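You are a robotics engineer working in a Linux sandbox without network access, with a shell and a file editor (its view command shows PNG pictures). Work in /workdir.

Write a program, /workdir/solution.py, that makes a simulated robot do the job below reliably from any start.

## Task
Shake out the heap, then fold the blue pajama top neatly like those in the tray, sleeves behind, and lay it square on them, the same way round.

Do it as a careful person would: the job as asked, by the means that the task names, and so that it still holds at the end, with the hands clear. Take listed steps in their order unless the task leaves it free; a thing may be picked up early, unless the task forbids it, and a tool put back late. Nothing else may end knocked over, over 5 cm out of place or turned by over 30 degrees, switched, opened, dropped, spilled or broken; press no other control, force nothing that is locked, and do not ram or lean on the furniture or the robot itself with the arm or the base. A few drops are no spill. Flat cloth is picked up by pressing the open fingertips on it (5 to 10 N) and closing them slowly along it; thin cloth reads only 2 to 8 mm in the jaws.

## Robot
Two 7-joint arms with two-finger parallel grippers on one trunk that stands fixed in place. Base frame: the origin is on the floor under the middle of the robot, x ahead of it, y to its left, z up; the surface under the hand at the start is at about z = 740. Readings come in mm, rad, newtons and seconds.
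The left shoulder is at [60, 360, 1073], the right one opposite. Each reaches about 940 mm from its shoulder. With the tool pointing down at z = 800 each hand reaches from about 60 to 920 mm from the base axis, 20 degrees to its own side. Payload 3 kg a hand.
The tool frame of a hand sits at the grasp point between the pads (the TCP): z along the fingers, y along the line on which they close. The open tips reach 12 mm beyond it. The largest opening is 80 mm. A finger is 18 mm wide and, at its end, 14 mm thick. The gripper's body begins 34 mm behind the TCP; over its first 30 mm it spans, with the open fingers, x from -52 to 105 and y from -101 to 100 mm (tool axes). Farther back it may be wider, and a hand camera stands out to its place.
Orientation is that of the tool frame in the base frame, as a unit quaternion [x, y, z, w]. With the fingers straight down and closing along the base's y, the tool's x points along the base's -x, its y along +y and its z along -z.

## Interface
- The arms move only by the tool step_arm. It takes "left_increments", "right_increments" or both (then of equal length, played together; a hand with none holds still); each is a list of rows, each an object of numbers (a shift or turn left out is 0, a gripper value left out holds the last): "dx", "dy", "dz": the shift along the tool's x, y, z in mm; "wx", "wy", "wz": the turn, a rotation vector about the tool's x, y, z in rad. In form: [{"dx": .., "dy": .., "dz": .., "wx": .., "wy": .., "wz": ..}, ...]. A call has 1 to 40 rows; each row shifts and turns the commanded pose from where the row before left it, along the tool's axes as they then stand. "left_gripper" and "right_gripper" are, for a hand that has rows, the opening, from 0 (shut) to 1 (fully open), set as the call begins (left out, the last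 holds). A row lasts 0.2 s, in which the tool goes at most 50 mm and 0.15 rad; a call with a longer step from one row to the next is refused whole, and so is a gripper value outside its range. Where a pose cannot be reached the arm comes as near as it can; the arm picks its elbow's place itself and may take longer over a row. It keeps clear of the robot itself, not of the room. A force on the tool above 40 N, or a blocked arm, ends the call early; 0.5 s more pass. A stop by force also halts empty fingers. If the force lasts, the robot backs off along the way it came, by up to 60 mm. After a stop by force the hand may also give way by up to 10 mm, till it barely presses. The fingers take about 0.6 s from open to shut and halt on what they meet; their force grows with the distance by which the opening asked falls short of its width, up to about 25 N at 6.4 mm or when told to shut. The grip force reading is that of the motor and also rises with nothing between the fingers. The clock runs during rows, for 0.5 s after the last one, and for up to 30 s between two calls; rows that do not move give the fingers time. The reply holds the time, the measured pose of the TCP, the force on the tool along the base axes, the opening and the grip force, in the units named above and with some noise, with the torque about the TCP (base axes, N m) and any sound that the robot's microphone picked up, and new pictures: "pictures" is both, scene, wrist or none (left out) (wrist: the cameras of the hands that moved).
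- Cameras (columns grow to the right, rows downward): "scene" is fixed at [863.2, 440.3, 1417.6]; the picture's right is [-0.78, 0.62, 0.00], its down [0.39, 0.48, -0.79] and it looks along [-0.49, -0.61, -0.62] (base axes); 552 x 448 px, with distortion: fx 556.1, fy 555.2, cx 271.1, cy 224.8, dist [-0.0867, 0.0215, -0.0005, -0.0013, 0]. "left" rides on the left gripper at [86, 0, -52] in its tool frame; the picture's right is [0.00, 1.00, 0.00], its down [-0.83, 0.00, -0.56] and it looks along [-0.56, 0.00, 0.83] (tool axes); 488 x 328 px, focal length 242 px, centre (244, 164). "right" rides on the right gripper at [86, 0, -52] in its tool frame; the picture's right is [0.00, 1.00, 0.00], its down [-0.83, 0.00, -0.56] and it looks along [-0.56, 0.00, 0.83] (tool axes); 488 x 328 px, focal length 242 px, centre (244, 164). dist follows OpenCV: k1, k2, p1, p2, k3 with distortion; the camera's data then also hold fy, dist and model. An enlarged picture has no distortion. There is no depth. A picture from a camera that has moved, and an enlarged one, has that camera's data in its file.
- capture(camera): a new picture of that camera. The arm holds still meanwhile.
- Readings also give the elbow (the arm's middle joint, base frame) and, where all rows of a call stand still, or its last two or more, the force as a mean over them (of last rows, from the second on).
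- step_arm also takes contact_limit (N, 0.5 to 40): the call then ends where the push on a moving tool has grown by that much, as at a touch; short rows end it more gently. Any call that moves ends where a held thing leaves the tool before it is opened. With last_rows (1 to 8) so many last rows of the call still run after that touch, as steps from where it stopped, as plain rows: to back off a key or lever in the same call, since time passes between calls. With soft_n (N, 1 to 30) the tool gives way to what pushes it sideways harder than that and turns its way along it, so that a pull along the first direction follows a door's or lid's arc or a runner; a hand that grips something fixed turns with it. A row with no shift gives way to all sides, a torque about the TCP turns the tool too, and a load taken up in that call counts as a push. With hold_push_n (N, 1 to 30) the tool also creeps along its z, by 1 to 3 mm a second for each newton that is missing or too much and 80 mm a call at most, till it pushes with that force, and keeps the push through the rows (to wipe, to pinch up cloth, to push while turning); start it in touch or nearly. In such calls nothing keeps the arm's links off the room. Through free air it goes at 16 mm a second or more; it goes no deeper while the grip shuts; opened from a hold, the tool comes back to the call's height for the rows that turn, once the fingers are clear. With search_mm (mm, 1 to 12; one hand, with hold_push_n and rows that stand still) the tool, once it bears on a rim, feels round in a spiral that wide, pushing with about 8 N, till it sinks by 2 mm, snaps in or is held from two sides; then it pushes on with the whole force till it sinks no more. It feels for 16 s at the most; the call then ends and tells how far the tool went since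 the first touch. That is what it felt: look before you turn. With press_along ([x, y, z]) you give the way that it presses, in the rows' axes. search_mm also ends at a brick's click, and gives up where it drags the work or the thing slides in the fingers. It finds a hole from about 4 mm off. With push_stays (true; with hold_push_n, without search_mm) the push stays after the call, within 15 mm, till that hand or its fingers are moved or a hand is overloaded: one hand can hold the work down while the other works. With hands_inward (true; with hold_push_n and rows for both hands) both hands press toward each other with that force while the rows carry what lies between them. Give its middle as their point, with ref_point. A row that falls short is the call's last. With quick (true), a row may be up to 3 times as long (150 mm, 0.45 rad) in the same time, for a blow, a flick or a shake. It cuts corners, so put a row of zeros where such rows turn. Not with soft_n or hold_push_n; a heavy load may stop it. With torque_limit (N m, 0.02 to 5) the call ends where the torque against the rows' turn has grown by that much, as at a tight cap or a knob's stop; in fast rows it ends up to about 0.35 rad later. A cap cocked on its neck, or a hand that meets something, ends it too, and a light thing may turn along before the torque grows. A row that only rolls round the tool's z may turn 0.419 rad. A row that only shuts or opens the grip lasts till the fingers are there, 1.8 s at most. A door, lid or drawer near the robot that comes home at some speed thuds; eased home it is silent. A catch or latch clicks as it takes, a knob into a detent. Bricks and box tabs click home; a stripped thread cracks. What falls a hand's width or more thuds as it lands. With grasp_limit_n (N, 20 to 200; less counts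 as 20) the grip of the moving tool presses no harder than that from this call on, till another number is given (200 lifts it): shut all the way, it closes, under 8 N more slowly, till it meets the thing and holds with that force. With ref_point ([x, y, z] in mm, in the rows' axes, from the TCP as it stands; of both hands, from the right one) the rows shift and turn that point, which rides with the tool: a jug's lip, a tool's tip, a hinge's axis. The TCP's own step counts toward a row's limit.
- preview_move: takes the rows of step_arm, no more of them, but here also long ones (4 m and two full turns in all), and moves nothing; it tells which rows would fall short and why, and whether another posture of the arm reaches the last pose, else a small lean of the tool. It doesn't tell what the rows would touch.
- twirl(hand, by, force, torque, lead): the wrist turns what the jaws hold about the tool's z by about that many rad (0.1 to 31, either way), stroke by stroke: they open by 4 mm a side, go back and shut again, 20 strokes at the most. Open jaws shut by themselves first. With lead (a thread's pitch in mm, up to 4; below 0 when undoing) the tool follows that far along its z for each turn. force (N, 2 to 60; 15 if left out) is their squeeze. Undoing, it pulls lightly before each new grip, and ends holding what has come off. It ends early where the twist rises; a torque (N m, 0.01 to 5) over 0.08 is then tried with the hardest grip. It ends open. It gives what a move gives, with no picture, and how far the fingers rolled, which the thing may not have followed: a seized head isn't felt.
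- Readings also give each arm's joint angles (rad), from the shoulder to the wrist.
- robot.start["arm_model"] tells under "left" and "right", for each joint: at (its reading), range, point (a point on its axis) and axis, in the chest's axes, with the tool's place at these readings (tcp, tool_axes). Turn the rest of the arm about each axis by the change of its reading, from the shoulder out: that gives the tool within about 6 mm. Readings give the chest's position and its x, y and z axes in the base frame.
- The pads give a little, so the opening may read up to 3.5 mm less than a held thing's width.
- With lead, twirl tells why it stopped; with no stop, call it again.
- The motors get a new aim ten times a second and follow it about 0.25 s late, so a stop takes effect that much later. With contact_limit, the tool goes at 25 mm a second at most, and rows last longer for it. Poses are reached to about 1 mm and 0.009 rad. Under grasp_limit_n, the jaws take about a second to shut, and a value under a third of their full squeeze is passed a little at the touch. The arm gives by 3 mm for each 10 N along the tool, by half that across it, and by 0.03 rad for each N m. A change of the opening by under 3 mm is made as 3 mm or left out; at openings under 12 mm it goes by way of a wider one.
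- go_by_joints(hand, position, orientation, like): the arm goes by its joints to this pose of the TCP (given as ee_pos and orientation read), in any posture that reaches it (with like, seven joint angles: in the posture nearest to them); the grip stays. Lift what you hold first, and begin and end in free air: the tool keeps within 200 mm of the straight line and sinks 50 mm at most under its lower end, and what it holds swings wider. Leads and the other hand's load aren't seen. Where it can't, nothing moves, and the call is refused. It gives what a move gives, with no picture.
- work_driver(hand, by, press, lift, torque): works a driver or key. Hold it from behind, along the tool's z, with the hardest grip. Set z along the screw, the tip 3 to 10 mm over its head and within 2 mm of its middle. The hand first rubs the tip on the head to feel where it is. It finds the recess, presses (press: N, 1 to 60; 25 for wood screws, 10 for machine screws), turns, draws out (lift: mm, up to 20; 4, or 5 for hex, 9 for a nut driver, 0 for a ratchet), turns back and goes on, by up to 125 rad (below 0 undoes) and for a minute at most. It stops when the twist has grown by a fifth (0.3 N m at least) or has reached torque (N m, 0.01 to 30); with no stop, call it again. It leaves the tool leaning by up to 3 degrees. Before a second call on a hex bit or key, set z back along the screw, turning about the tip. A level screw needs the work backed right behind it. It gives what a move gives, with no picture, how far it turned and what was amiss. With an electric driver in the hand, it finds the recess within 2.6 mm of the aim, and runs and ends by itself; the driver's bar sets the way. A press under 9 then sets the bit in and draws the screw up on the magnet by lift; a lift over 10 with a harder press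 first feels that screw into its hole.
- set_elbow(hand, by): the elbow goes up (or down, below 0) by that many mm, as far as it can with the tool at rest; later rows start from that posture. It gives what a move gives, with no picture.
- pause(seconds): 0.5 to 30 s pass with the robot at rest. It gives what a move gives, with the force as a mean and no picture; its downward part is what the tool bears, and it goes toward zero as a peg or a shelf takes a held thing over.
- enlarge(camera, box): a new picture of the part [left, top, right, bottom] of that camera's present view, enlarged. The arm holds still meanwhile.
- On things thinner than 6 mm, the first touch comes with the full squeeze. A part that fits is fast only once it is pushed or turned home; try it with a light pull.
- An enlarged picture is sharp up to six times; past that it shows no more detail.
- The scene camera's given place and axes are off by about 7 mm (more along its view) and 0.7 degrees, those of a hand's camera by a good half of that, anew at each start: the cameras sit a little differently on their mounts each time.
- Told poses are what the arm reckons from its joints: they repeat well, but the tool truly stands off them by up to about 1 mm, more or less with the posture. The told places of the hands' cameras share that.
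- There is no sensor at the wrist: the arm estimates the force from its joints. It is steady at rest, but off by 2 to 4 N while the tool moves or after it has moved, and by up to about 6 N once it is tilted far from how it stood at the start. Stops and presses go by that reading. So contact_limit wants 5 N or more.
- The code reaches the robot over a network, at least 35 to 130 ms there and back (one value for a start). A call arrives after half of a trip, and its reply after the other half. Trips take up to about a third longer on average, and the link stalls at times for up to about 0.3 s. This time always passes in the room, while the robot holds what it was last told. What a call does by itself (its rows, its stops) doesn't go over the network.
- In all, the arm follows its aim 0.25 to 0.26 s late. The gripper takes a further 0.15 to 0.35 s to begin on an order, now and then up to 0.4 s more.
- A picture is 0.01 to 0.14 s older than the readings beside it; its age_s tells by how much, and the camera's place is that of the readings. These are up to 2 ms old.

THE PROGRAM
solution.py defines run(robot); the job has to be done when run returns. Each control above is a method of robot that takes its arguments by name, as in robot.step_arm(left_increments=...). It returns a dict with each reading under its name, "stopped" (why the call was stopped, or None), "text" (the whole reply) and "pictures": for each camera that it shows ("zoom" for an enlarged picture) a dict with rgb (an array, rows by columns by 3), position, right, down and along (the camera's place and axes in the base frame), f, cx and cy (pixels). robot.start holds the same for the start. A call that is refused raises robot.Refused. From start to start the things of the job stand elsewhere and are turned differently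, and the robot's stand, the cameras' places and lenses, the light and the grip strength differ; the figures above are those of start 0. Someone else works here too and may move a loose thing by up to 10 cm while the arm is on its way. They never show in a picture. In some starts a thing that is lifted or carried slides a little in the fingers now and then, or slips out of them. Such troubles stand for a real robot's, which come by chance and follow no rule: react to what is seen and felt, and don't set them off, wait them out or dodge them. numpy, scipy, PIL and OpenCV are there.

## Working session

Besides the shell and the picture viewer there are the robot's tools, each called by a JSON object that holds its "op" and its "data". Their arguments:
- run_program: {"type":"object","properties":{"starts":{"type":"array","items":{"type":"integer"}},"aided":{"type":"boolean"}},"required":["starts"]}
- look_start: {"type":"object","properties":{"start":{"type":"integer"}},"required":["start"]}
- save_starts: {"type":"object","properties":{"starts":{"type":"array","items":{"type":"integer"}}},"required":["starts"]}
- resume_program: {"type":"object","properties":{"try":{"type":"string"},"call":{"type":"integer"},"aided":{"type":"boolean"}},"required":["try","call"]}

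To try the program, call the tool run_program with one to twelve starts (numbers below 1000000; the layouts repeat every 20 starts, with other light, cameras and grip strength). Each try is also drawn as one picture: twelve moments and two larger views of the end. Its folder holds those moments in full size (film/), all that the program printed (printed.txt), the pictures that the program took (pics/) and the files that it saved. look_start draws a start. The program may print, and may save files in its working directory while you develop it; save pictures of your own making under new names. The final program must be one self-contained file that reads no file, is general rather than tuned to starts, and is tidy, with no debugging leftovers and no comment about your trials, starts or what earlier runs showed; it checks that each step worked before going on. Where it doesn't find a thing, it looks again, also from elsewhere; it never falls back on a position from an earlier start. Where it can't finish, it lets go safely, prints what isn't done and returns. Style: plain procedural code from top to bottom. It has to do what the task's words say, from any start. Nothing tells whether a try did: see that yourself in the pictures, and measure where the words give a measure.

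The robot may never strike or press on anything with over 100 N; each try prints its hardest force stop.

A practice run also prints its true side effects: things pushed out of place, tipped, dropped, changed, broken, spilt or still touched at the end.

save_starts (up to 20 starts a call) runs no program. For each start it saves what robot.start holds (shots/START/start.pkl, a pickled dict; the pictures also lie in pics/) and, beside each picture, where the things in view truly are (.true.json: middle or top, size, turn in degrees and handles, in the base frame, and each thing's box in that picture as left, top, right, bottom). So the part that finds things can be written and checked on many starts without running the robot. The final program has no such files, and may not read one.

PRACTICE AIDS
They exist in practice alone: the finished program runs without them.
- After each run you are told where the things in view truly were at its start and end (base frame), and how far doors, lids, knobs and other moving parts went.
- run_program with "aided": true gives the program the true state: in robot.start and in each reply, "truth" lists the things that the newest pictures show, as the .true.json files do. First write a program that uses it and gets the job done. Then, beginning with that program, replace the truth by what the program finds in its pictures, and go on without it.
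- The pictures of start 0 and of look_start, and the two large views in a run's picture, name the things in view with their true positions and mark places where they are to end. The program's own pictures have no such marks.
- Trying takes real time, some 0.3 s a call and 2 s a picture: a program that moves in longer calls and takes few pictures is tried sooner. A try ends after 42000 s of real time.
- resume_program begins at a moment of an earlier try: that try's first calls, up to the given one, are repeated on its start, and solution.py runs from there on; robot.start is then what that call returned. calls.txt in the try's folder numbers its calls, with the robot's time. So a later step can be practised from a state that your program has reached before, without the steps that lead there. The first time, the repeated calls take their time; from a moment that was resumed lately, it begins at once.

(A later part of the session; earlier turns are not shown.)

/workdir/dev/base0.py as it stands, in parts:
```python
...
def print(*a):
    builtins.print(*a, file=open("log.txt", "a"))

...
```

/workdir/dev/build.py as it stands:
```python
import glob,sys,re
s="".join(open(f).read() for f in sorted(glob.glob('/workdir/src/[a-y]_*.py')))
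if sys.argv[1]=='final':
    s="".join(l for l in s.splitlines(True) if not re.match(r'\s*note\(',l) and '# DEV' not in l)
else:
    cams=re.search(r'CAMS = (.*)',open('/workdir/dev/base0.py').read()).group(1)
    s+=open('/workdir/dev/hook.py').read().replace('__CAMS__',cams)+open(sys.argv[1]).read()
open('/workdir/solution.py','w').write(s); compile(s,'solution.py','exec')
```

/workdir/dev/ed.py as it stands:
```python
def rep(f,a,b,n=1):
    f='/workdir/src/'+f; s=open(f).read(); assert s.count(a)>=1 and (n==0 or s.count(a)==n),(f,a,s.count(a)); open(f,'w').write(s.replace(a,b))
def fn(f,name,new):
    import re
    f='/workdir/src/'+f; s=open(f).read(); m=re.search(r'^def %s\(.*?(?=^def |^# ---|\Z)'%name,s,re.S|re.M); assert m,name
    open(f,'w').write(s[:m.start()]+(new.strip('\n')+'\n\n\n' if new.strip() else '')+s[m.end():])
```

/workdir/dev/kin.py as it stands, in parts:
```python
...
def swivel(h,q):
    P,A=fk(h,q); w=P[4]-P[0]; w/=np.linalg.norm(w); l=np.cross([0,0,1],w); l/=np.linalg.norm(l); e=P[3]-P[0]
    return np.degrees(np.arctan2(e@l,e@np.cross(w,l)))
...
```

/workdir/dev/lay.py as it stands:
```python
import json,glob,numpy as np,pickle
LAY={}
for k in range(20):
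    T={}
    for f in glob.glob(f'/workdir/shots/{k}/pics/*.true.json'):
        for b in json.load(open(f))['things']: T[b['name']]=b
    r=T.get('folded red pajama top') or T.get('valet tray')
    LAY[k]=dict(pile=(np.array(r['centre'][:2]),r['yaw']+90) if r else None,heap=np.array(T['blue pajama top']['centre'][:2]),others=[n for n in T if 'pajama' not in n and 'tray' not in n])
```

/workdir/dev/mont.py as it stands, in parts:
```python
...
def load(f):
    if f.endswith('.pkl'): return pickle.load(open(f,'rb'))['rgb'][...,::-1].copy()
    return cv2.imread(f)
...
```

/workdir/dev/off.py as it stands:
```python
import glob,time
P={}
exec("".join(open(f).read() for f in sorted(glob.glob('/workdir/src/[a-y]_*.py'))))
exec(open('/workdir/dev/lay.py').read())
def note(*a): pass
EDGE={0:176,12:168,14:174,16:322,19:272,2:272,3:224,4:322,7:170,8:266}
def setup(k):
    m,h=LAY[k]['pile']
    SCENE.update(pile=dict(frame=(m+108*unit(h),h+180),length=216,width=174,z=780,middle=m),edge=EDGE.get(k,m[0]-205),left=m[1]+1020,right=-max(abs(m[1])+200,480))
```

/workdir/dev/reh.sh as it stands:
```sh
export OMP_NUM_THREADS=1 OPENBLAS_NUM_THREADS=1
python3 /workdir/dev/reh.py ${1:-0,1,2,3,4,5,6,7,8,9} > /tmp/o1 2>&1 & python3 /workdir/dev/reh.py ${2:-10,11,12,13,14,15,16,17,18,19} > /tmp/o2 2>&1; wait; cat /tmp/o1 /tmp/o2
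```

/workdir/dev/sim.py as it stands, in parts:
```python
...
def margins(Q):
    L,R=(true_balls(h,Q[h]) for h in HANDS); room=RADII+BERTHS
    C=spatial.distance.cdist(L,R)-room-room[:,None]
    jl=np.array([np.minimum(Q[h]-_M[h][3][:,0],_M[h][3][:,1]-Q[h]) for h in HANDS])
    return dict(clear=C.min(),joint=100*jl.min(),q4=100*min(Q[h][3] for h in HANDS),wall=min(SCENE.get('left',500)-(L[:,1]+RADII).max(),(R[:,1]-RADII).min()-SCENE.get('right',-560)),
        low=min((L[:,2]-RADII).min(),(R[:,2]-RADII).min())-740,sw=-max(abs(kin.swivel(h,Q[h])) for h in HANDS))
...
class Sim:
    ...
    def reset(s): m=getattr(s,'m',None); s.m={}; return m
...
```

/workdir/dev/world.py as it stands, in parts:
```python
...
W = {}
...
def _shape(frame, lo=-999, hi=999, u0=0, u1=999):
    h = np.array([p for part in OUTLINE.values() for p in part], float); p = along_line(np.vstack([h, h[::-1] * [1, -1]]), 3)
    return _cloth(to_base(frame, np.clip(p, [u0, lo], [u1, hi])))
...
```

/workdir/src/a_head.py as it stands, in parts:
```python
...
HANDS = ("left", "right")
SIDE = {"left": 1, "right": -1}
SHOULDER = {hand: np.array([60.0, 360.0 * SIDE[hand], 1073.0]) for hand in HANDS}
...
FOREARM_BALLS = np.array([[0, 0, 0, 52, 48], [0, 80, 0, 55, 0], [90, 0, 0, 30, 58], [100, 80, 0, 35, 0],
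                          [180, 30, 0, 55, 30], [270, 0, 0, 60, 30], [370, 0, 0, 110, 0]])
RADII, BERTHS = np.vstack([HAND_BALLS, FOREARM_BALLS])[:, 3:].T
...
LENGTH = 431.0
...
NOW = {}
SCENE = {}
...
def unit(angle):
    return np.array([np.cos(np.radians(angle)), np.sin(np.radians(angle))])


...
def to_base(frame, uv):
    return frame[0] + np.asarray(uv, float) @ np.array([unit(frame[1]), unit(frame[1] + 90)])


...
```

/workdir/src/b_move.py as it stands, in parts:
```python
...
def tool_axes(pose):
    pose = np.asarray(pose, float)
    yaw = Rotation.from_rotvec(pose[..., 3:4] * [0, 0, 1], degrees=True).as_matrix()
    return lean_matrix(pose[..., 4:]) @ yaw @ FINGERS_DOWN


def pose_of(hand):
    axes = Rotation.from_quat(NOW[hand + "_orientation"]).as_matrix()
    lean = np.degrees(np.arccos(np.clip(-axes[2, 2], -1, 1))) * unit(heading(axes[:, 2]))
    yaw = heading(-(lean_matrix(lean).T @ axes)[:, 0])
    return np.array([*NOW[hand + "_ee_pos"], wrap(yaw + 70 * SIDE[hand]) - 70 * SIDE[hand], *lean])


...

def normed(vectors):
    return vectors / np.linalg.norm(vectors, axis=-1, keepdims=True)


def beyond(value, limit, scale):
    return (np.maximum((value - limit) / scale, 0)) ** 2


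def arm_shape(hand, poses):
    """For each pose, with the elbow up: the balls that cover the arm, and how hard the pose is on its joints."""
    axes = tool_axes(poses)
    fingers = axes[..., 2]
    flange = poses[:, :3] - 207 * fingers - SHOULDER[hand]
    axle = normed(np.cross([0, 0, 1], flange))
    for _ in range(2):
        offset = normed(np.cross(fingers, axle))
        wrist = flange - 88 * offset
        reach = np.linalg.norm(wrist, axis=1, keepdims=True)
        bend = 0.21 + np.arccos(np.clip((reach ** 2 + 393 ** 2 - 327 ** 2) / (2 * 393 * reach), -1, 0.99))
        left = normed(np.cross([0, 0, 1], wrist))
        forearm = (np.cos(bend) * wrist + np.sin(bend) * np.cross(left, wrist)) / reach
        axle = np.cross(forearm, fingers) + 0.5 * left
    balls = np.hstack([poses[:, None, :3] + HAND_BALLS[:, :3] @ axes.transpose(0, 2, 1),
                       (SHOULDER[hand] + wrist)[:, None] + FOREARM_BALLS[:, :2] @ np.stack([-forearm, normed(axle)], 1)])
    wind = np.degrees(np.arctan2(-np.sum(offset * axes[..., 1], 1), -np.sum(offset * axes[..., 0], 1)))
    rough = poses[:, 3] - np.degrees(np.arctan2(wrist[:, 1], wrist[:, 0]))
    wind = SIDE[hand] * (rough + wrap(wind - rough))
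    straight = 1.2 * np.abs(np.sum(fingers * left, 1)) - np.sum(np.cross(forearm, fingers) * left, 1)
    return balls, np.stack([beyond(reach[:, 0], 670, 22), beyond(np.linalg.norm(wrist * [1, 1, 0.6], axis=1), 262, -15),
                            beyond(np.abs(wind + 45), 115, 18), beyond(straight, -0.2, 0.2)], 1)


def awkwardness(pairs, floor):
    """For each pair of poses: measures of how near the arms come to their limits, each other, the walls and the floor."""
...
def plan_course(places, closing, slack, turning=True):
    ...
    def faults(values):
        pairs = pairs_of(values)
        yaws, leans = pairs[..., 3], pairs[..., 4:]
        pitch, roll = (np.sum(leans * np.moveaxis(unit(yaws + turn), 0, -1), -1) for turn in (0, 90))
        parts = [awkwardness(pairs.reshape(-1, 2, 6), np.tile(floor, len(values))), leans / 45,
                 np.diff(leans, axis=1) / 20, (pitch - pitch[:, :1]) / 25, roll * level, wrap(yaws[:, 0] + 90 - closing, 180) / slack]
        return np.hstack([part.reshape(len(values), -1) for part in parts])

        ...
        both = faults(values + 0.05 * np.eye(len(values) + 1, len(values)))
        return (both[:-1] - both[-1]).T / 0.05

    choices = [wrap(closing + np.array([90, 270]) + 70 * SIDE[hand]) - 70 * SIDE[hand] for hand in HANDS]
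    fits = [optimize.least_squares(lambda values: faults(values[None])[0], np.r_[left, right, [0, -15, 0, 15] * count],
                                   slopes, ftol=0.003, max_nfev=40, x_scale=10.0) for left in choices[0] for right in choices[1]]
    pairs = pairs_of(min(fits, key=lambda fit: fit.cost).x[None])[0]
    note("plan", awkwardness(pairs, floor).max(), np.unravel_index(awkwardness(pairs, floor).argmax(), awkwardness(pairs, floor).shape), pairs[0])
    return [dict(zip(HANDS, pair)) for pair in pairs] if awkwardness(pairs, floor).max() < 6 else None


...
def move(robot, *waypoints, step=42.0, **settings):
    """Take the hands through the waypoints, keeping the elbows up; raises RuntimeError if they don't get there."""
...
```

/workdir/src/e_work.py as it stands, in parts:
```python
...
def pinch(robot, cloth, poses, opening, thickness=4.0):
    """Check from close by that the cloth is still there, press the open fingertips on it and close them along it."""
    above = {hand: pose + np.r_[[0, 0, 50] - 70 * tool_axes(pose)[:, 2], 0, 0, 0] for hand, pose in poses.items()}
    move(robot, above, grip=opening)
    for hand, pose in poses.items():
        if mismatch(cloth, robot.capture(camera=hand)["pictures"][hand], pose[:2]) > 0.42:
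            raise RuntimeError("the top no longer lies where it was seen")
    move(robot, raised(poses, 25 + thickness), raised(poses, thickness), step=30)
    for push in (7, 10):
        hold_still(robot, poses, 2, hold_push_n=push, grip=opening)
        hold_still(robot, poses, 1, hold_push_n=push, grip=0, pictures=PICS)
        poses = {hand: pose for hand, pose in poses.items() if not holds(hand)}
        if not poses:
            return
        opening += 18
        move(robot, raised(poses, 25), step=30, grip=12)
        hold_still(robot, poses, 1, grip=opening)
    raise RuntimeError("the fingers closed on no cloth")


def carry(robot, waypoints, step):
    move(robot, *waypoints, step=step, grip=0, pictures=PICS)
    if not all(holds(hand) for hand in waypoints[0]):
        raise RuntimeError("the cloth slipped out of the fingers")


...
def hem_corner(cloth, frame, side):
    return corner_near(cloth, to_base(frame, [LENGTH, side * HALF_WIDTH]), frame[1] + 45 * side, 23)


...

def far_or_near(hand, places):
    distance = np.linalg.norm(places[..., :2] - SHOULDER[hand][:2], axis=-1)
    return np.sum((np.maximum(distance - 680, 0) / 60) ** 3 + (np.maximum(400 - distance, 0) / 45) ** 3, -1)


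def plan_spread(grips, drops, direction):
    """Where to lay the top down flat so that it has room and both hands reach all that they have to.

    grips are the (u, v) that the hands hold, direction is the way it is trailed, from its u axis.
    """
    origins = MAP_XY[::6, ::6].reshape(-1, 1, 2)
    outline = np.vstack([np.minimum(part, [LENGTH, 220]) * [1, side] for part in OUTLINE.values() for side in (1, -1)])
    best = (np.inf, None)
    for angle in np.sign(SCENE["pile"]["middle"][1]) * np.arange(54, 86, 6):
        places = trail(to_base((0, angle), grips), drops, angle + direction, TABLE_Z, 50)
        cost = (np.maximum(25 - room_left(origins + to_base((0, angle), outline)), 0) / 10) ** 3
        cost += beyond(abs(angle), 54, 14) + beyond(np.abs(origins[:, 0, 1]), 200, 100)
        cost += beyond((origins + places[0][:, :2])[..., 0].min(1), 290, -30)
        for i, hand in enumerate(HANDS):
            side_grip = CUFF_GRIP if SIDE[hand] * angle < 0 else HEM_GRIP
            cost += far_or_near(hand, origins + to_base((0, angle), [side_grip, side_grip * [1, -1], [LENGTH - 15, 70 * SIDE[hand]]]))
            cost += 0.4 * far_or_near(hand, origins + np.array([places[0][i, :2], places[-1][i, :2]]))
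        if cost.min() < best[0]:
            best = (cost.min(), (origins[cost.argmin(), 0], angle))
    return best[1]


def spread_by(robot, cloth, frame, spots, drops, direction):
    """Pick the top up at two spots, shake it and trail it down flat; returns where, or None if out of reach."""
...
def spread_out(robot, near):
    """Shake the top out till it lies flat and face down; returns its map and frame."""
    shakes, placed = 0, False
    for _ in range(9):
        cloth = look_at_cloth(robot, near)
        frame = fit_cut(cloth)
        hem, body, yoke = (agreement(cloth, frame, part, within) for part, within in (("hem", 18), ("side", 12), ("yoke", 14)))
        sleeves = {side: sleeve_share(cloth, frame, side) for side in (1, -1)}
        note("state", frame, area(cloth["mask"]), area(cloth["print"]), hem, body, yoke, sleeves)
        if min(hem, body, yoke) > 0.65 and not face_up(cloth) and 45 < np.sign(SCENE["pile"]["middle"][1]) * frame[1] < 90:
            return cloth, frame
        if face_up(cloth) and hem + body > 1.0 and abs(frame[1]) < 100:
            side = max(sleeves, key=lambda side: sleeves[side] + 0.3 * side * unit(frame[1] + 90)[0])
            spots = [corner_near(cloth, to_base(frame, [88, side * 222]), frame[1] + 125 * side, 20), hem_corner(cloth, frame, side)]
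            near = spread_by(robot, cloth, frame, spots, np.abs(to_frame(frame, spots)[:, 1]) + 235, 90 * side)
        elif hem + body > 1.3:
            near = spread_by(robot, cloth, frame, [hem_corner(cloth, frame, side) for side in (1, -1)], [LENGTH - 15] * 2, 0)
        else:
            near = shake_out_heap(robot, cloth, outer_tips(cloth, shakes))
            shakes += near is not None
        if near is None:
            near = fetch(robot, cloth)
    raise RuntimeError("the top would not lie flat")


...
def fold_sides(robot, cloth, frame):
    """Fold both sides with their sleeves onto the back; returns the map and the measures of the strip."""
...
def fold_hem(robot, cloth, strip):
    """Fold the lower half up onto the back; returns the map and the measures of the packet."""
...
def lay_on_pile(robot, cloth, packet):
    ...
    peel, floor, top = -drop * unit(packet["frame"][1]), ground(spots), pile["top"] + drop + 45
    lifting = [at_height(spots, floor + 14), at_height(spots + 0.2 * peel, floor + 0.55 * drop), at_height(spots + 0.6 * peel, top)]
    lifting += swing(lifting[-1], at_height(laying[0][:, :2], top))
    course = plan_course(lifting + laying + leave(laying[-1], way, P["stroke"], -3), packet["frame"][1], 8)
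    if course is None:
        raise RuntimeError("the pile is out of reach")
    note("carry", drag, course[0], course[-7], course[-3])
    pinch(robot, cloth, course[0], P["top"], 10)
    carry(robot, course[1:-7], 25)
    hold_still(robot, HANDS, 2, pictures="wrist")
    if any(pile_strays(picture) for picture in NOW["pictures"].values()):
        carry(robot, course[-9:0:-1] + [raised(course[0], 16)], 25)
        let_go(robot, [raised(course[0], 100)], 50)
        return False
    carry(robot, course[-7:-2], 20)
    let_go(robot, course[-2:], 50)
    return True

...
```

```bash
cd /workdir && cat > dev/grid.py <<'EOF'
import sys,json
part=int(sys.argv.pop())
exec(open('/workdir/dev/off.py').read()); exec(open('/workdir/dev/sim.py').read()); exec(open('/workdir/dev/world.py').read())
P.update(sin=12,op=28,cst=0,hst=35,sink=4,taper=8,tv=20,tin=12,top=36,end=13,stroke=10,redo=99,tries=1)
S={}
def note(*a):
    if a[0]=='plan': S['w']=a[1]
def TAG(t):
    m=r.reset()
    if S.get('t'): S['o'][S['t']]=dict(m,w=S['w'])
    S.update(t=t,w=0)
    for h in HANDS: r.Q[h]=Q0[h].copy()
    NOW.update(r.out())
out={}
SCENE.update(pile=dict(frame=(np.array([0,-900.]),180),length=216,width=174,top=787,middle=np.array([0,-900.])),edge=100,left=600,right=-650)
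r=Sim(0); W['c']=_shape((np.array([450,250]),-60)); look_at_cloth(r,np.array([520,60])); Q0={h:r.Q[h].copy() for h in HANDS}
def look_at_cloth(robot,near,z=0):
    x,y=np.clip(near,[430,-130],[560,130])
    move(robot,{hand: np.array([x, y + 165 * SIDE[hand], 1170, -90 * SIDE[hand], 0,8*SIDE[hand]]) for hand in HANDS}); return W['c']
jobs=[(a,x,y) for a in (-42,-48,-54,-60,-66,-72,-78,-84) for x in range(220,381,40) for y in range(160,401,40)]
for a,x,y in jobs[part::2]:
    o=np.array([x-to_base((0,a),[103,-220])[0],y]); g=(o,float(a)); _ps=lambda *a:g
    S.update(o={},t='')
    try:
        f=(np.array([170.,0]),0.); c=W['c']=_shape(f,-200,200,140); TAG('spread')
        near=spread_by(r,c,f,[hem_corner(c,f,s) for s in (1,-1)],[LENGTH-15]*2,0); c=look_at_cloth(r,near)
        c,s=fold_sides(r,c,W['frame']); fold_hem(r,c,s)
    except (RuntimeError,TypeError) as e: r.m['err']=-99
    TAG(''); out[a,x,y]=S['o']
pickle.dump(out,open(f'/tmp/grid{part}.pkl','wb'))
EOF
cat > dev/gridshow.py <<'EOF'
import pickle
G={**pickle.load(open('/tmp/grid0.pkl','rb')),**pickle.load(open('/tmp/grid1.pkl','rb'))}
def ch(m):
    if m.get('err',0)<-2: return 'X'
    for k,c,a,b in (('joint','j',0,15),('clear','c',0,10),('q4','r',60,85),('sw','s',-45,-30),('low','l',5,14)):
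        if m[k]<a: return c.upper()
    for k,c,a,b in (('joint','j',0,15),('clear','c',0,10),('q4','r',60,85),('sw','s',-45,-30),('low','l',5,14)):
        if m[k]<b: return c
    return '.' if m['w']<3 else 'w'
ys=sorted({k[2] for k in G}); print('        ',*['%4d'%y for y in ys])
for a,x in sorted({k[:2] for k in G},key=lambda k:(-k[0],k[1])):
    print(a,x,'',*[''.join(ch(m) for m in G[a,x,y].values()).ljust(4,'_') for y in ys])
EOF
cat > dev/grid.sh <<'EOF'
export OMP_NUM_THREADS=1 OPENBLAS_NUM_THREADS=1
python3 /workdir/dev/grid.py 0 & python3 /workdir/dev/grid.py 1; wait; python3 /workdir/dev/gridshow.py
EOF
time bash dev/grid.sh; grep -h "spread" runs/010_start{4,16,19}/log.txt | cut -c1-100
```

```text
          160  200  240  280  320  360  400
-42 220  .... .... .jj. .jj. .Jj. .jj. .XX_
-42 260  .... .... .... .... .J.. .jj. .CRr
-42 300  .... .... .... ..r. ..r. ..R. .XX_
-42 340  ...X ...r ..rr ..r. ..X_ ..X_ ..X_
-42 380  ..rX ..rX ..JX ..X_ ..X_ ..X_ ..X_
-48 220  .... .... .... .cj. .Xj. .Xj. .Xj.
-48 260  .... .... .... .... .J.. .jr. .JX_
-48 300  ...R ...r .... .... ..X. ..X_ .JX_
-48 340  ...X ...X ..rr ..rr ..r. ..X_ ..X_
-48 380  r..X ..rX ..rX ..X_ ..X_ ..X_ ..X_
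-54 220  .... .... .... .... .X.. .Xj. .Xj.
-54 260  ...r .... .... .... .X.. .Jr. .Xr.
-54 300  ...X ...r .... .... ..r. ..X. .XX_
-54 340  ...X ...X ...X ..Rr ..X_ ..X_ ..X_
-54 380  ...X ..rX ..rX ..X_ ..X_ ..X_ ..X_
-60 220  .... .... .X.. .X.. .X.. .X.. .Xj.
-60 260  ...R ...r .... .X.. .X.. .X.. .X..
-60 300  ...X ...X ...r .... ..r. ..r. .XR.
-60 340  r..X r..X r..X ..rJ ..rr ..X_ ..X_
-60 380  r..X ...X ..RX r.X_ ..X_ ..X_ ..X_
-66 220  ...r c... .X.. .X.. .X.. .X.. .X..
-66 260  ...X c..r .... .... .X.. .X.. .X..
-66 300  r..X ...X ...r .... ...j .X.. .Xr.
-66 340  r..X r..X r..X ...X ..rr ..rr ..X.
-66 380  r..X r.rX r.rX r.rX r.XX ..X_ ..X_
-72 220  jj.r jJ.w jX.w .X.w .X.c .X.c .X.c
-72 260  ...X ...r ...r .X.. .X.w .X.c .X.c
-72 300  r..X ...X ...r .... ...j .X.c .X..
-72 340  r..X r..X r..X ...X ...X ...r ..r.
-72 380  r..X r..X r..X r..X ..rX ..rX ..X_
-78 220  jj.J jJ.j jJ.c jX.w .X.C .X.C .X.C
-78 260  jj.X j..r ...r .J.w .X.c .X.C .X.X
-78 300  r..X r..X ...r ...C ...w .X.c .X.C
-78 340  r..X r..X r..X ...R ...c ...X ....
-78 380  r..X r..X r..X r..X ...X ...R ..rr
-84 220  j..X jX.X jX.X jX.X jX.C .X.C .J.C
-84 260  jj.X jj.X j..r jX.w .X.C .X.C .X.C
-84 300  j..X j..X ...C ...r ...J .X.C ...c
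-84 340  j..X r..X ...X ...R .j.r .j.C .j.w
-84 380  r..X r..X r..X ...X ...X ...X c..r
#31 t50 spread 2.00 [[576 292] -84] [[409 139] [410 -146]]
#29 t40 spread 4 [[564 292] -78] [[409 140] [405 -142]]
#30 t56 spread 0.47 [[516 400] -78] [[408 143] [410 -143]]
real	4m28.250s
user	8m48.581s
sys	0m4.477s
```

```bash
cd /workdir && python3 -c "
import pickle;m=pickle.load(open('shots/0/start.pkl','rb'))['arm_model'];print(m['left']['range'],m['right']['range'])"
cat > dev/tr.py <<'EOF'
import sys
k,op,hand,every=sys.argv[1:5]; sys.argv=sys.argv[:2]
src=open('/workdir/dev/reh.py').read(); a,b=src.split('for k in map(int')
exec(a); _l=Sim.log; N=[0]
def log(s,**m):
    _l(s,**m)
    if S.get('t')==op:
        N[0]+=1
        if N[0]%int(every)==0 or not m: NOW.update(s.out()); print('' if m else 'EL',np.round(pose_of(hand)).astype(int).tolist(),np.round(s.Q[hand],1).tolist(),round(kin.swivel(hand,s.Q[hand])),round(margins(s.Q)['clear']))
Sim.log=log; exec('for k in map(int'+b)
EOF
python3 dev/tr.py 3 f1 left 3
```

```text
[[-2.86234, 2.86234], [-1.72788, 1.72788], [-2.86234, 2.86234], [0.10472, 3.03687], [-2.86234, 2.86234], [-0.57596, 3.12414], [-3.64774, 2.07694]] [[-2.86234, 2.86234], [-1.72788, 1.72788], [-2.86234, 2.86234], [0.10472, 3.03687], [-2.86234, 2.86234], [-0.57596, 3.12414], [-3.64774, 2.07694]]Traceback (most recent call last):
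  File "/workdir/dev/tr.py", line 10, in <module>
    Sim.log=log; exec('for k in map(int'+b)
                      ~~~~~~~~~~~~~~~~~~^~
TypeError: can only concatenate str (not "dict") to str
```

```bash
cd /workdir && sed -i 's/a,b=src/_a,_b=src/; s/exec(a)/exec(_a)/; s/+b)/+_b)/' dev/tr.py && python3 dev/tr.py 3 f1 left 3
```

```text
 [423, 189, 1080, -79, 3, 2] [0.0, -0.5, 0.4, 2.5, 0.2, 1.1, -1.1] -13 117
 [350, 154, 990, -68, 6, -4] [0.2, -0.6, 0.5, 2.9, 0.4, 0.8, -0.9] -17 130
 [277, 119, 901, -57, 9, -11] [0.4, -0.4, 0.6, 3.1, 0.8, 0.3, -0.7] -14 161
 [260, 99, 829, -54, 10, -13] [1.2, 0.1, -0.0, 2.7, 2.3, -0.1, -2.1] 0 114
 [265, 92, 757, -54, 10, -13] [1.4, 0.4, -0.3, 2.6, 2.6, 0.1, -2.4] -7 109
 [265, 92, 757, -54, 10, -13] [1.4, 0.4, -0.3, 2.6, 2.6, 0.1, -2.4] -7 109
 [281, 96, 795, -54, 1, -1] [0.3, 0.5, 0.8, 2.4, 2.3, -0.5, -2.3] 20 54
 [320, 114, 823, -54, 0, -3] [0.0, 0.5, 0.9, 2.4, 2.4, -0.5, -2.5] 23 58
 [362, 132, 825, -54, -1, -5] [-0.2, 0.6, 0.9, 2.3, 2.4, -0.6, -2.7] 26 72
 [402, 150, 812, -54, -1, -5] [-0.2, 0.7, 0.9, 2.2, 2.3, -0.6, -2.8] 30 86
 [429, 161, 770, -54, 0, -2] [-0.1, 0.8, 0.8, 2.1, 2.2, -0.6, -2.7] 29 77
 [429, 162, 766, -54, 0, -1] [-0.1, 0.8, 0.7, 2.1, 2.2, -0.6, -2.7] 29 64
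 [424, 177, 826, -54, 0, -6] [-0.3, 0.7, 1.0, 2.2, 2.3, -0.6, -2.9] 30 112
 [442, 192, 927, -63, 0, -4] [-0.6, 0.6, 1.2, 2.1, 2.5, -0.9, -3.2] 32 105
 [470, 207, 1048, -76, 0, 2] [-0.7, 0.6, 1.4, 1.9, 2.5, -1.2, -3.5] 35 56
 [498, 222, 1170, -90, 0, 8] [-0.6, 0.6, 1.4, 1.5, 2.4, -1.6, -3.8] 42 9
3 [408. 256.] -66.0  |survey wall-13 |spread clear7 |f1 1.7@0,3 clear8 joint-104 sw-41 err-2 |f-1 clear2 joint-109 sw-50 |f2 2.1@0,7 clear-19 joint-121 q462 sw-99 err-161 FAIL the left hand fell short of its goal
```

```bash
cd /workdir && cat > /tmp/t.py <<'EOF'
exec(open('/workdir/dev/off.py').read()); setup(3)
for p in range(-30,25,6):
    pose=np.r_[265,92,757,-54,p*unit(-54)]; b,s=arm_shape('left',pose[None]); a=awkwardness(np.array([[pose,[443,-183,757,114,0,0]]]),754)[0]
    print(p,s.round(1),(b[0,8]-SHOULDER['left']).round(),(b[0,:,2]-RADII).min().round(),a[24].round(1))
EOF
python3 /tmp/t.py
```

```text
-30 [[0. 0. 0. 0.]] [ 220. -291.  -93.] 771.0 0.0
-24 [[0. 0. 0. 0.]] [ 206. -272.  -91.] 775.0 0.0
-18 [[0. 0. 0. 0.]] [ 192. -253.  -92.] 777.0 0.0
-12 [[0. 0. 0. 0.]] [ 179. -234.  -95.] 779.0 0.0
-6 [[0.  0.  0.  0.1]] [ 165. -216. -101.] 781.0 0.0
0 [[0.  0.1 0.  1.2]] [ 152. -198. -109.] 781.0 0.0
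6 [[0.  2.3 0.  4. ]] [ 138. -182. -119.] 777.0 0.0
12 [[0.  6.8 0.  8.5]] [ 124. -168. -132.] 767.0 0.0
18 [[0.  0.  0.6 2.1]] [ 209. -289.  -92.] 757.0 0.6
24 [[0.  0.  1.1 4.9]] [ 202. -266.  -91.] 747.0 6.2
```

```bash
cd /workdir && cat > /tmp/e.py <<'EOF'
exec(open('/workdir/dev/ed.py').read())
rep('b_move.py','''        axle = np.cross(forearm, fingers) + 0.5 * left
''','''        bent = np.sum(np.cross(forearm, fingers) * left, 1)
        axle = np.cross(forearm, fingers) + (0.5 - np.minimum(bent, 0))[:, None] * left
''')
rep('b_move.py','''1)) - np.sum(np.cross(forearm, fingers) * left, 1)
    return''','''1)) - bent
    return''')
rep('b_move.py','''def normed(''','''def backed_off(pose):
    """The pose from which a hand comes down to a pinch."""
    return np.concatenate([pose[..., :3] + [0, 0, 50] - 70 * tool_axes(pose)[..., 2], pose[..., 3:]], -1)


def normed(''')
rep('b_move.py','''np.tile(floor, len(values))), leans / 45,
                 np.diff(leans, axis=1) / 20, (pitch''','''np.tile(floor, len(values))),
                 awkwardness(backed_off(pairs[:, 0].reshape(-1, 6)).reshape(-1, 2, 6), floor[0]),
                 leans / 45, np.diff(leans, axis=1) / 20, (pitch''')
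rep('b_move.py','''roll * level, wrap''','''roll * level,
                 wrap''')
rep('e_work.py','''    above = {hand: pose + np.r_[[0, 0, 50] - 70 * tool_axes(pose)[:, 2], 0, 0, 0] for hand, pose in poses.items()}
    move(robot, above, grip=opening)''','''    move(robot, {hand: backed_off(pose) for hand, pose in poses.items()}, grip=opening)''')
fn('e_work.py','far_or_near','''
def far_or_near(hand, places, far=760):
    distance = np.linalg.norm(places[..., :2] - SHOULDER[hand][:2], axis=-1)
    return np.sum(beyond(distance, np.asarray(far), 35) + beyond(distance, 400, -40), -1)
''')
rep('e_work.py','np.arange(54, 86, 6)','np.arange(48, 86, 3)')
rep('e_work.py','''beyond(abs(angle), 54, 14) + beyond(np.abs(origins[:, 0, 1]), 200, 100)
        cost += beyond((origins + places[0][:, :2])[..., 0].min(1), 290, -30)''','''beyond(abs(angle), 51, 22) + beyond(np.abs(origins[:, 0, 1]), 220, 120)''')
rep('e_work.py','''            cost += far_or_near(hand, origins + to_base((0, angle), [side_grip, side_grip * [1, -1], [LENGTH - 15, 70 * SIDE[hand]]]))
            cost += 0.4 * far_or_near(hand, origins + np.array([places[0][i, :2], places[-1][i, :2]]))''','''            folding = to_base((0, angle), [side_grip, side_grip * [1, -1], [LENGTH - 15, 70 * SIDE[hand]]])
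            cost += far_or_near(hand, origins + [*folding, places[0][i, :2], places[-1][i, :2]], [770, 770, 715, 770, 770])''')
rep('e_work.py','45 < np.sign','40 < np.sign')
EOF
python3 /tmp/e.py; bash dev/reh.sh | sed -E 's/\|survey wall-?[0-9]+ //'
```

```text
0 [372. 244.] -54.0  |spread clear-6 |stack 1.8@0,7 
1 [420. 280.] -48.0  |f-1 3.0@0,4 q480 |f2 1.8@0,0  |stack joint11 wall-50
2 [432. 280.] -60.0  |f-2 1.7@6,28  |stack 1.6@12,28 
3 [372. 244.] -54.0  |spread clear7 |stack 1.7@0,7 clear7
4 [540. 328.] -78.0  |f-2 3.3@0,0 q479 |stack 2.3@0,24 clear0
5 [444. 292.] -63.0  |f2 1.8@6,24  |stack 1.8@11,28 clear9
6 [444. 292.] -63.0  |f2 1.8@6,24 
7 [360. 232.] -54.0  |spread clear7 |f2 1.5@6,7  |stack 6.3@12,28  FAIL the pile is out of reach
8 [420. 268.] -57.0  |spread clear6 |f-1 wall-20 |f-2 1.6@6,28  |stack 1.6@7,0 clear6 |end wall9
9 [372. 244.] -54.0  |spread clear3 |stack 1.6@0,7 joint11
10 [420. 280.] -57.0  |spread clear-14 |f-2 1.6@6,28 
11 [372. 280.] -51.0  |f-2 1.5@6,28  |stack 1.7@11,24 joint11
12 [360. 232.] -54.0  |spread clear7 |f2 1.5@6,7  |stack 3.1@12,23 clear9
13 [372. 244.] -54.0  |spread clear-15 |stack 1.7@0,7  |end joint-9
14 [360. 232.] -54.0  |spread clear4 |f2 1.5@6,7  |stack 2.0@0,7 joint8
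15 [540. 340.] -78.0  |f-2 2.7@6,24  |stack 2.3@0,24 
16 [540. 328.] -78.0  |f-2 3.3@0,0 q479 |stack 2.3@0,24 
17 [480. 364.] -69.0  |f-1 1.7@0,4  |f-2 1.9@6,24  |stack 1.9@0,24 clear9
18 [372. 280.] -51.0  |f-2 1.5@6,28  |stack joint11
19 [516. 412.] -75.0  |f1 3.8@0,3 joint10 |f-1 1.9@0,4  |f2 2.5@6,28  |stack 2.5@0,24 clear3 wall4 |end wall-14
```

```bash
cd /workdir && cat > /tmp/e.py <<'EOF'
exec(open('/workdir/dev/ed.py').read())
rep('a_head.py','[180, 30, 0, 55, 30], [270, 0, 0, 60, 30], [370, 0, 0, 110, 0]','[180, 30, 0, 55, 42], [270, 0, 0, 60, 50], [370, 0, 0, 110, 20]')
rep('b_move.py','.max() < 6 else','.max() < 10 else')
rep('e_work.py','''    carry(robot, course[1:-7], 25)
''','''    carry(robot, course[1:3], 25)
    for poses in course[3:-7]:
        carry(robot, [poses], 30)
''')
EOF
python3 /tmp/e.py; sed -i 's/room=RADII+BERTHS/room=RADII+np.r_[36,36,32,15,15,36,41,30,48,0,58,0,30,30,0]/' dev/sim.py; bash dev/reh.sh | sed -E 's/\|survey wall-?[0-9]+ //; s/\|[a-z0-9-]+ [12]\.[0-9]@[0-9,]+ ( |$)//g'; python3 dev/tr.py 13 spread left 4 | tail -12
```

```text
0 [372. 244.] -54.0  |spread clear6 
1 [420. 280.] -48.0  |f-1 3.0@0,4 q480 |stack joint11 wall-50
2 [432. 280.] -60.0  
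3 [372. 244.] -54.0  |spread clear6 
4 [540. 328.] -78.0  |f-2 3.2@0,0 q481 |stack 2.2@0,24 clear-1
5 [444. 292.] -63.0  
6 [444. 292.] -63.0  
7 [360. 232.] -54.0  |spread clear7 |stack 6.3@12,28 joint4
8 [420. 268.] -57.0  |f-1 wall-19 |end wall7
9 [372. 244.] -54.0  |spread clear6 |stack 1.6@0,7 joint11
10 [420. 280.] -57.0  |spread clear5 |stack clear9
11 [372. 280.] -51.0  |stack 1.7@11,24 joint11
12 [360. 232.] -54.0  |spread clear7 |stack 2.7@12,23 clear9
13 [372. 244.] -54.0  |spread clear3 
14 [360. 232.] -54.0  |spread clear7 |stack 2.0@0,7 joint9
15 [540. 340.] -78.0  |f-2 2.7@6,28 q484 |stack 2.3@0,24 clear9
16 [540. 328.] -78.0  |f-2 3.2@0,0 q481 |stack 2.4@0,24 clear8
17 [480. 364.] -69.0  |stack 1.9@0,24 clear9
18 [372. 280.] -51.0  |stack joint11
19 [516. 412.] -75.0  |f1 3.8@0,3 joint10 |f2 2.3@6,24 clear8 |stack 2.5@0,24 clear2 wall9 |end wall-5
 [456, 370, 1161, -18, 1, -3] [-0.4, -0.5, 0.3, 2.4, 0.2, 1.3, -0.5] -11 4
 [523, 278, 1078, -18, 1, -2] [-0.4, -0.3, 0.5, 2.3, 0.2, 1.1, -0.3] -9 29
 [584, 193, 986, -18, 1, -2] [-0.3, 0.1, 0.6, 2.2, -0.1, 0.8, 0.0] 4 29
 [646, 108, 889, -18, 1, -1] [-0.1, 0.6, 0.6, 1.9, -0.4, 0.8, 0.3] 16 28
 [712, 16, 790, -18, 2, -1] [0.2, 1.0, 0.4, 1.4, -0.5, 0.8, 0.4] 21 26
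 [746, -31, 765, -18, 7, -4] [0.3, 1.2, 0.4, 1.1, -0.5, 0.8, 0.4] 22 23
 [762, -19, 845, -18, 8, -5] [0.2, 1.1, 0.5, 1.1, -0.5, 0.9, 0.4] 23 59
 [674, 66, 953, -42, 5, -1] [-0.1, 0.6, 0.6, 1.7, -0.5, 0.9, -0.0] 19 16
 [586, 150, 1061, -66, 3, 4] [-0.4, 0.1, 0.8, 2.0, -0.2, 1.0, -0.7] 4 79
 [499, 235, 1170, -90, 0, 8] [-0.4, -0.4, 0.7, 2.1, 0.1, 1.4, -1.4] -17 90
EL [499, 235, 1170, -90, 0, 8] [0.2, -0.3, 0.1, 2.1, -0.1, 1.4, -1.2] -2 90
13 [372. 244.] -54.0  |spread clear3 |stack 1.7@0,7 
```

```bash
cd /workdir && cat > dev/v6.py <<'EOF'
def variant(k):
    return dict(sin=12, op=28, taper=8, cst=0, hst=35, sink=4, tv=20, tin=12, top=36, end=13, stroke=10, redo=99, tries=1)
EOF
python3 dev/build.py dev/v6.py && cp -r src dev/src_013
```

```text
(no output)
```

{"op": "run_program", "data": {"starts": [21,24,27,28,32,33,35,37,39,29], "aided": true}}

```text
start 21: the program ran to its end; ended at 205 s after 125 calls; force stops 0; side effects: none; picture: runs/013_start21/film.png
truly, at the start (base frame, mm): blue pajama top middle [662.0, 170.0, 772.0], its own corners (two of the hem, then the upper outer ends) [[583.0, 176.0, 741.0], [656.0, 174.0, 741.0], [697.0, 65.0, 741.0], [619.0, 254.0, 741.0]], the middle of its top edge [742.0, 135.0, 745.0], 20% lying open; folded red pajama top middle [434.0, -210.0, 776.0], turned -86.0 degrees; folded yellow pajama top middle [436.0, -217.0, 755.0], turned -89.0 degrees; valet tray middle [433.0, -215.0, 747.0], turned -88.0 degrees
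truly, at the end (base frame, mm): blue pajama top middle [397.0, -218.0, 801.0], its own corners (two of the hem, then the upper outer ends) [[469.0, -143.0, 788.0], [469.0, -262.0, 796.0], [410.0, -281.0, 803.0], [409.0, -169.0, 805.0]], the middle of its top edge [521.0, -215.0, 788.0], 30% lying open; folded red pajama top middle [426.0, -214.0, 776.0], turned -85.0 degrees; folded yellow pajama top middle [428.0, -220.0, 755.0], turned -88.0 degrees; valet tray middle [425.0, -219.0, 747.0], turned -87.0 degrees

start 24: the program ran to its end; ended at 205 s after 127 calls; force stops 0; side effects: none; picture: runs/013_start24/film.png
truly, at the start (base frame, mm): blue pajama top middle [694.0, 4.0, 772.0], its own corners (two of the hem, then the upper outer ends) [[616.0, -8.0, 741.0], [687.0, 7.0, 741.0], [753.0, -89.0, 741.0], [632.0, 76.0, 741.0]], the middle of its top edge [780.0, -10.0, 745.0], 20% lying open; folded red pajama top middle [532.0, -364.0, 776.0], turned -107.0 degrees; valet tray middle [529.0, -368.0, 747.0], turned -108.0 degrees
truly, at the end (base frame, mm): blue pajama top middle [513.0, -373.0, 802.0], its own corners (two of the hem, then the upper outer ends) [[608.0, -347.0, 796.0], [534.0, -472.0, 788.0], [494.0, -426.0, 808.0], [559.0, -336.0, 802.0]], the middle of its top edge [623.0, -435.0, 788.0], 29% lying open; folded red pajama top middle [532.0, -364.0, 776.0], turned -107.0 degrees; valet tray middle [529.0, -368.0, 747.0], turned -108.0 degrees

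start 27: the program ran to its end; ended at 195 s after 128 calls; force stops 0; side effects: none; picture: runs/013_start27/film.png
truly, at the start (base frame, mm): blue pajama top middle [651.0, -122.0, 772.0], its own corners (two of the hem, then the upper outer ends) [[577.0, -94.0, 741.0], [647.0, -116.0, 741.0], [657.0, -232.0, 741.0], [632.0, -29.0, 741.0]], the middle of its top edge [719.0, -176.0, 745.0], 20% lying open; folded red pajama top middle [382.0, -351.0, 776.0], turned -106.0 degrees; folded yellow pajama top middle [378.0, -358.0, 755.0], turned -109.0 degrees; valet tray middle [380.0, -355.0, 747.0], turned -107.0 degrees
truly, at the end (base frame, mm): blue pajama top middle [364.0, -343.0, 801.0], its own corners (two of the hem, then the upper outer ends) [[454.0, -301.0, 794.0], [394.0, -411.0, 796.0], [380.0, -413.0, 804.0], [403.0, -319.0, 806.0]], the middle of its top edge [485.0, -370.0, 790.0], 29% lying open; folded red pajama top middle [383.0, -350.0, 776.0], turned -106.0 degrees; folded yellow pajama top middle [378.0, -358.0, 755.0], turned -109.0 degrees; valet tray middle [380.0, -355.0, 747.0], turned -107.0 degrees

start 28: the program ran to its end; ended at 205 s after 131 calls; force stops 0; side effects: none; picture: runs/013_start28/film.png
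truly, at the start (base frame, mm): blue pajama top middle [704.0, -213.0, 772.0], its own corners (two of the hem, then the upper outer ends) [[625.0, -205.0, 741.0], [698.0, -209.0, 741.0], [738.0, -319.0, 741.0], [662.0, -129.0, 741.0]], the middle of its top edge [784.0, -249.0, 745.0], 21% lying open; folded red pajama top middle [476.0, -488.0, 776.0], turned -92.0 degrees; folded yellow pajama top middle [475.0, -499.0, 755.0], turned -94.0 degrees; valet tray middle [475.0, -493.0, 747.0], turned -93.0 degrees
truly, at the end (base frame, mm): blue pajama top middle [442.0, -486.0, 801.0], its own corners (two of the hem, then the upper outer ends) [[505.0, -446.0, 791.0], [512.0, -529.0, 788.0], [440.0, -539.0, 807.0], [465.0, -434.0, 804.0]], the middle of its top edge [568.0, -505.0, 788.0], 30% lying open; folded red pajama top middle [476.0, -488.0, 776.0], turned -92.0 degrees

start 32: the program ran to its end; ended at 196 s after 130 calls; force stops 0; side effects: none; picture: runs/013_start32/film.png
truly, at the start (base frame, mm): blue pajama top middle [630.0, 3.0, 772.0], its own corners (two of the hem, then the upper outer ends) [[556.0, 32.0, 741.0], [625.0, 9.0, 741.0], [633.0, -107.0, 741.0], [612.0, 96.0, 741.0]], the middle of its top edge [696.0, -53.0, 745.0], 21% lying open; folded red pajama top middle [376.0, -413.0, 776.0], turned -65.0 degrees; folded yellow pajama top middle [379.0, -423.0, 755.0], turned -67.0 degrees; valet tray middle [377.0, -418.0, 747.0], turned -66.0 degrees
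truly, at the end (base frame, mm): blue pajama top middle [367.0, -422.0, 799.0], its own corners (two of the hem, then the upper outer ends) [[374.0, -286.0, 763.0], [457.0, -440.0, 789.0], [401.0, -413.0, 808.0], [370.0, -346.0, 804.0]], the middle of its top edge [483.0, -390.0, 788.0], 32% lying open; folded red pajama top middle [376.0, -413.0, 776.0], turned -65.0 degrees; folded yellow pajama top middle [379.0, -423.0, 755.0], turned -67.0 degrees

start 33: the program ran to its end; ended at 202 s after 126 calls; force stops 0; side effects: none; picture: runs/013_start33/film.png
truly, at the start (base frame, mm): blue pajama top middle [656.0, -139.0, 772.0], its own corners (two of the hem, then the upper outer ends) [[577.0, -146.0, 741.0], [649.0, -135.0, 741.0], [708.0, -236.0, 741.0], [598.0, -64.0, 741.0]], the middle of its top edge [740.0, -159.0, 745.0], 20% lying open; folded red pajama top middle [455.0, -400.0, 776.0], turned -85.0 degrees; folded yellow pajama top middle [457.0, -406.0, 755.0], turned -88.0 degrees; valet tray middle [454.0, -406.0, 747.0], turned -86.0 degrees
truly, at the end (base frame, mm): blue pajama top middle [429.0, -415.0, 800.0], its own corners (two of the hem, then the upper outer ends) [[498.0, -349.0, 791.0], [510.0, -493.0, 786.0], [451.0, -466.0, 798.0], [449.0, -370.0, 808.0]], the middle of its top edge [552.0, -406.0, 788.0], 31% lying open; folded red pajama top middle [454.0, -400.0, 776.0], turned -85.0 degrees; folded yellow pajama top middle [457.0, -406.0, 755.0], turned -88.0 degrees; valet tray middle [454.0, -406.0, 747.0], turned -86.0 degrees

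start 35: the program ran to its end; ended at 203 s after 131 calls; force stops 0; side effects: none; picture: runs/013_start35/film.png
truly, at the start (base frame, mm): blue pajama top middle [686.0, 125.0, 772.0], its own corners (two of the hem, then the upper outer ends) [[608.0, 116.0, 741.0], [679.0, 128.0, 741.0], [741.0, 30.0, 741.0], [627.0, 199.0, 741.0]], the middle of its top edge [772.0, 107.0, 745.0], 21% lying open; folded red pajama top middle [511.0, -288.0, 776.0], turned -112.0 degrees; folded yellow pajama top middle [505.0, -291.0, 755.0], turned -115.0 degrees; valet tray middle [508.0, -293.0, 747.0], turned -113.0 degrees
truly, at the end (base frame, mm): blue pajama top middle [491.0, -293.0, 803.0], its own corners (two of the hem, then the upper outer ends) [[595.0, -256.0, 794.0], [531.0, -356.0, 791.0], [496.0, -362.0, 807.0], [525.0, -290.0, 804.0]], the middle of its top edge [606.0, -345.0, 788.0], 28% lying open; folded red pajama top middle [511.0, -288.0, 776.0], turned -112.0 degrees; folded yellow pajama top middle [505.0, -291.0, 755.0], turned -115.0 degrees; valet tray middle [508.0, -293.0, 747.0], turned -113.0 degrees

start 37: the program ran to its end; ended at 192 s after 126 calls; force stops 0; side effects: none; picture: runs/013_start37/film.png
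truly, at the start (base frame, mm): blue pajama top middle [641.0, 15.0, 772.0], its own corners (two of the hem, then the upper outer ends) [[565.0, -7.0, 741.0], [634.0, 17.0, 741.0], [711.0, -71.0, 741.0], [570.0, 78.0, 741.0]], the middle of its top edge [728.0, 11.0, 745.0], 21% lying open; folded red pajama top middle [461.0, -247.0, 776.0], turned -91.0 degrees; valet tray middle [459.0, -251.0, 747.0], turned -92.0 degrees
truly, at the end (base frame, mm): blue pajama top middle [456.0, -236.0, 797.0], its own corners (two of the hem, then the upper outer ends) [[505.0, -129.0, 751.0], [506.0, -327.0, 790.0], [469.0, -293.0, 808.0], [499.0, -157.0, 794.0]], the middle of its top edge [581.0, -263.0, 782.0], 35% lying open; folded red pajama top middle [461.0, -247.0, 776.0], turned -91.0 degrees; folded yellow pajama top middle [459.0, -257.0, 755.0], turned -94.0 degrees; valet tray middle [459.0, -251.0, 747.0], turned -92.0 degrees

start 39: the program ran to its end; ended at 197 s after 124 calls; force stops 0; side effects: none; picture: runs/013_start39/film.png
truly, at the start (base frame, mm): blue pajama top middle [745.0, 177.0, 772.0], its own corners (two of the hem, then the upper outer ends) [[670.0, 205.0, 741.0], [740.0, 183.0, 741.0], [750.0, 67.0, 741.0], [726.0, 270.0, 741.0]], the middle of its top edge [812.0, 122.0, 745.0], 21% lying open; folded red pajama top middle [478.0, -188.0, 776.0], turned -86.0 degrees; folded yellow pajama top middle [480.0, -195.0, 755.0], turned -89.0 degrees; valet tray middle [477.0, -194.0, 747.0], turned -87.0 degrees
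truly, at the end (base frame, mm): blue pajama top middle [454.0, -187.0, 801.0], its own corners (two of the hem, then the upper outer ends) [[542.0, -137.0, 796.0], [534.0, -248.0, 791.0], [490.0, -229.0, 799.0], [480.0, -151.0, 803.0]], the middle of its top edge [571.0, -178.0, 788.0], 29% lying open; folded red pajama top middle [478.0, -188.0, 776.0], turned -86.0 degrees; folded yellow pajama top middle [480.0, -195.0, 755.0], turned -89.0 degrees; valet tray middle [477.0, -194.0, 747.0], turned -87.0 degrees

start 29: the program ran to its end; ended at 189 s after 128 calls; force stops 0; side effects: none; picture: runs/013_start29/film.png
truly, at the start (base frame, mm): blue pajama top middle [664.0, 26.0, 772.0], its own corners (two of the hem, then the upper outer ends) [[590.0, -2.0, 741.0], [657.0, 27.0, 741.0], [740.0, -54.0, 741.0], [589.0, 83.0, 741.0]], the middle of its top edge [751.0, 28.0, 745.0], 21% lying open; folded red pajama top middle [445.0, -349.0, 776.0], turned -105.0 degrees; valet tray middle [442.0, -354.0, 747.0], turned -106.0 degrees
truly, at the end (base frame, mm): blue pajama top middle [437.0, -344.0, 800.0], its own corners (two of the hem, then the upper outer ends) [[518.0, -285.0, 792.0], [476.0, -426.0, 789.0], [428.0, -399.0, 797.0], [501.0, -298.0, 794.0]], the middle of its top edge [557.0, -393.0, 781.0], 32% lying open; folded red pajama top middle [445.0, -349.0, 776.0], turned -105.0 degrees; folded yellow pajama top middle [441.0, -358.0, 755.0], turned -108.0 degrees; valet tray middle [442.0, -354.0, 747.0], turned -106.0 degrees
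```

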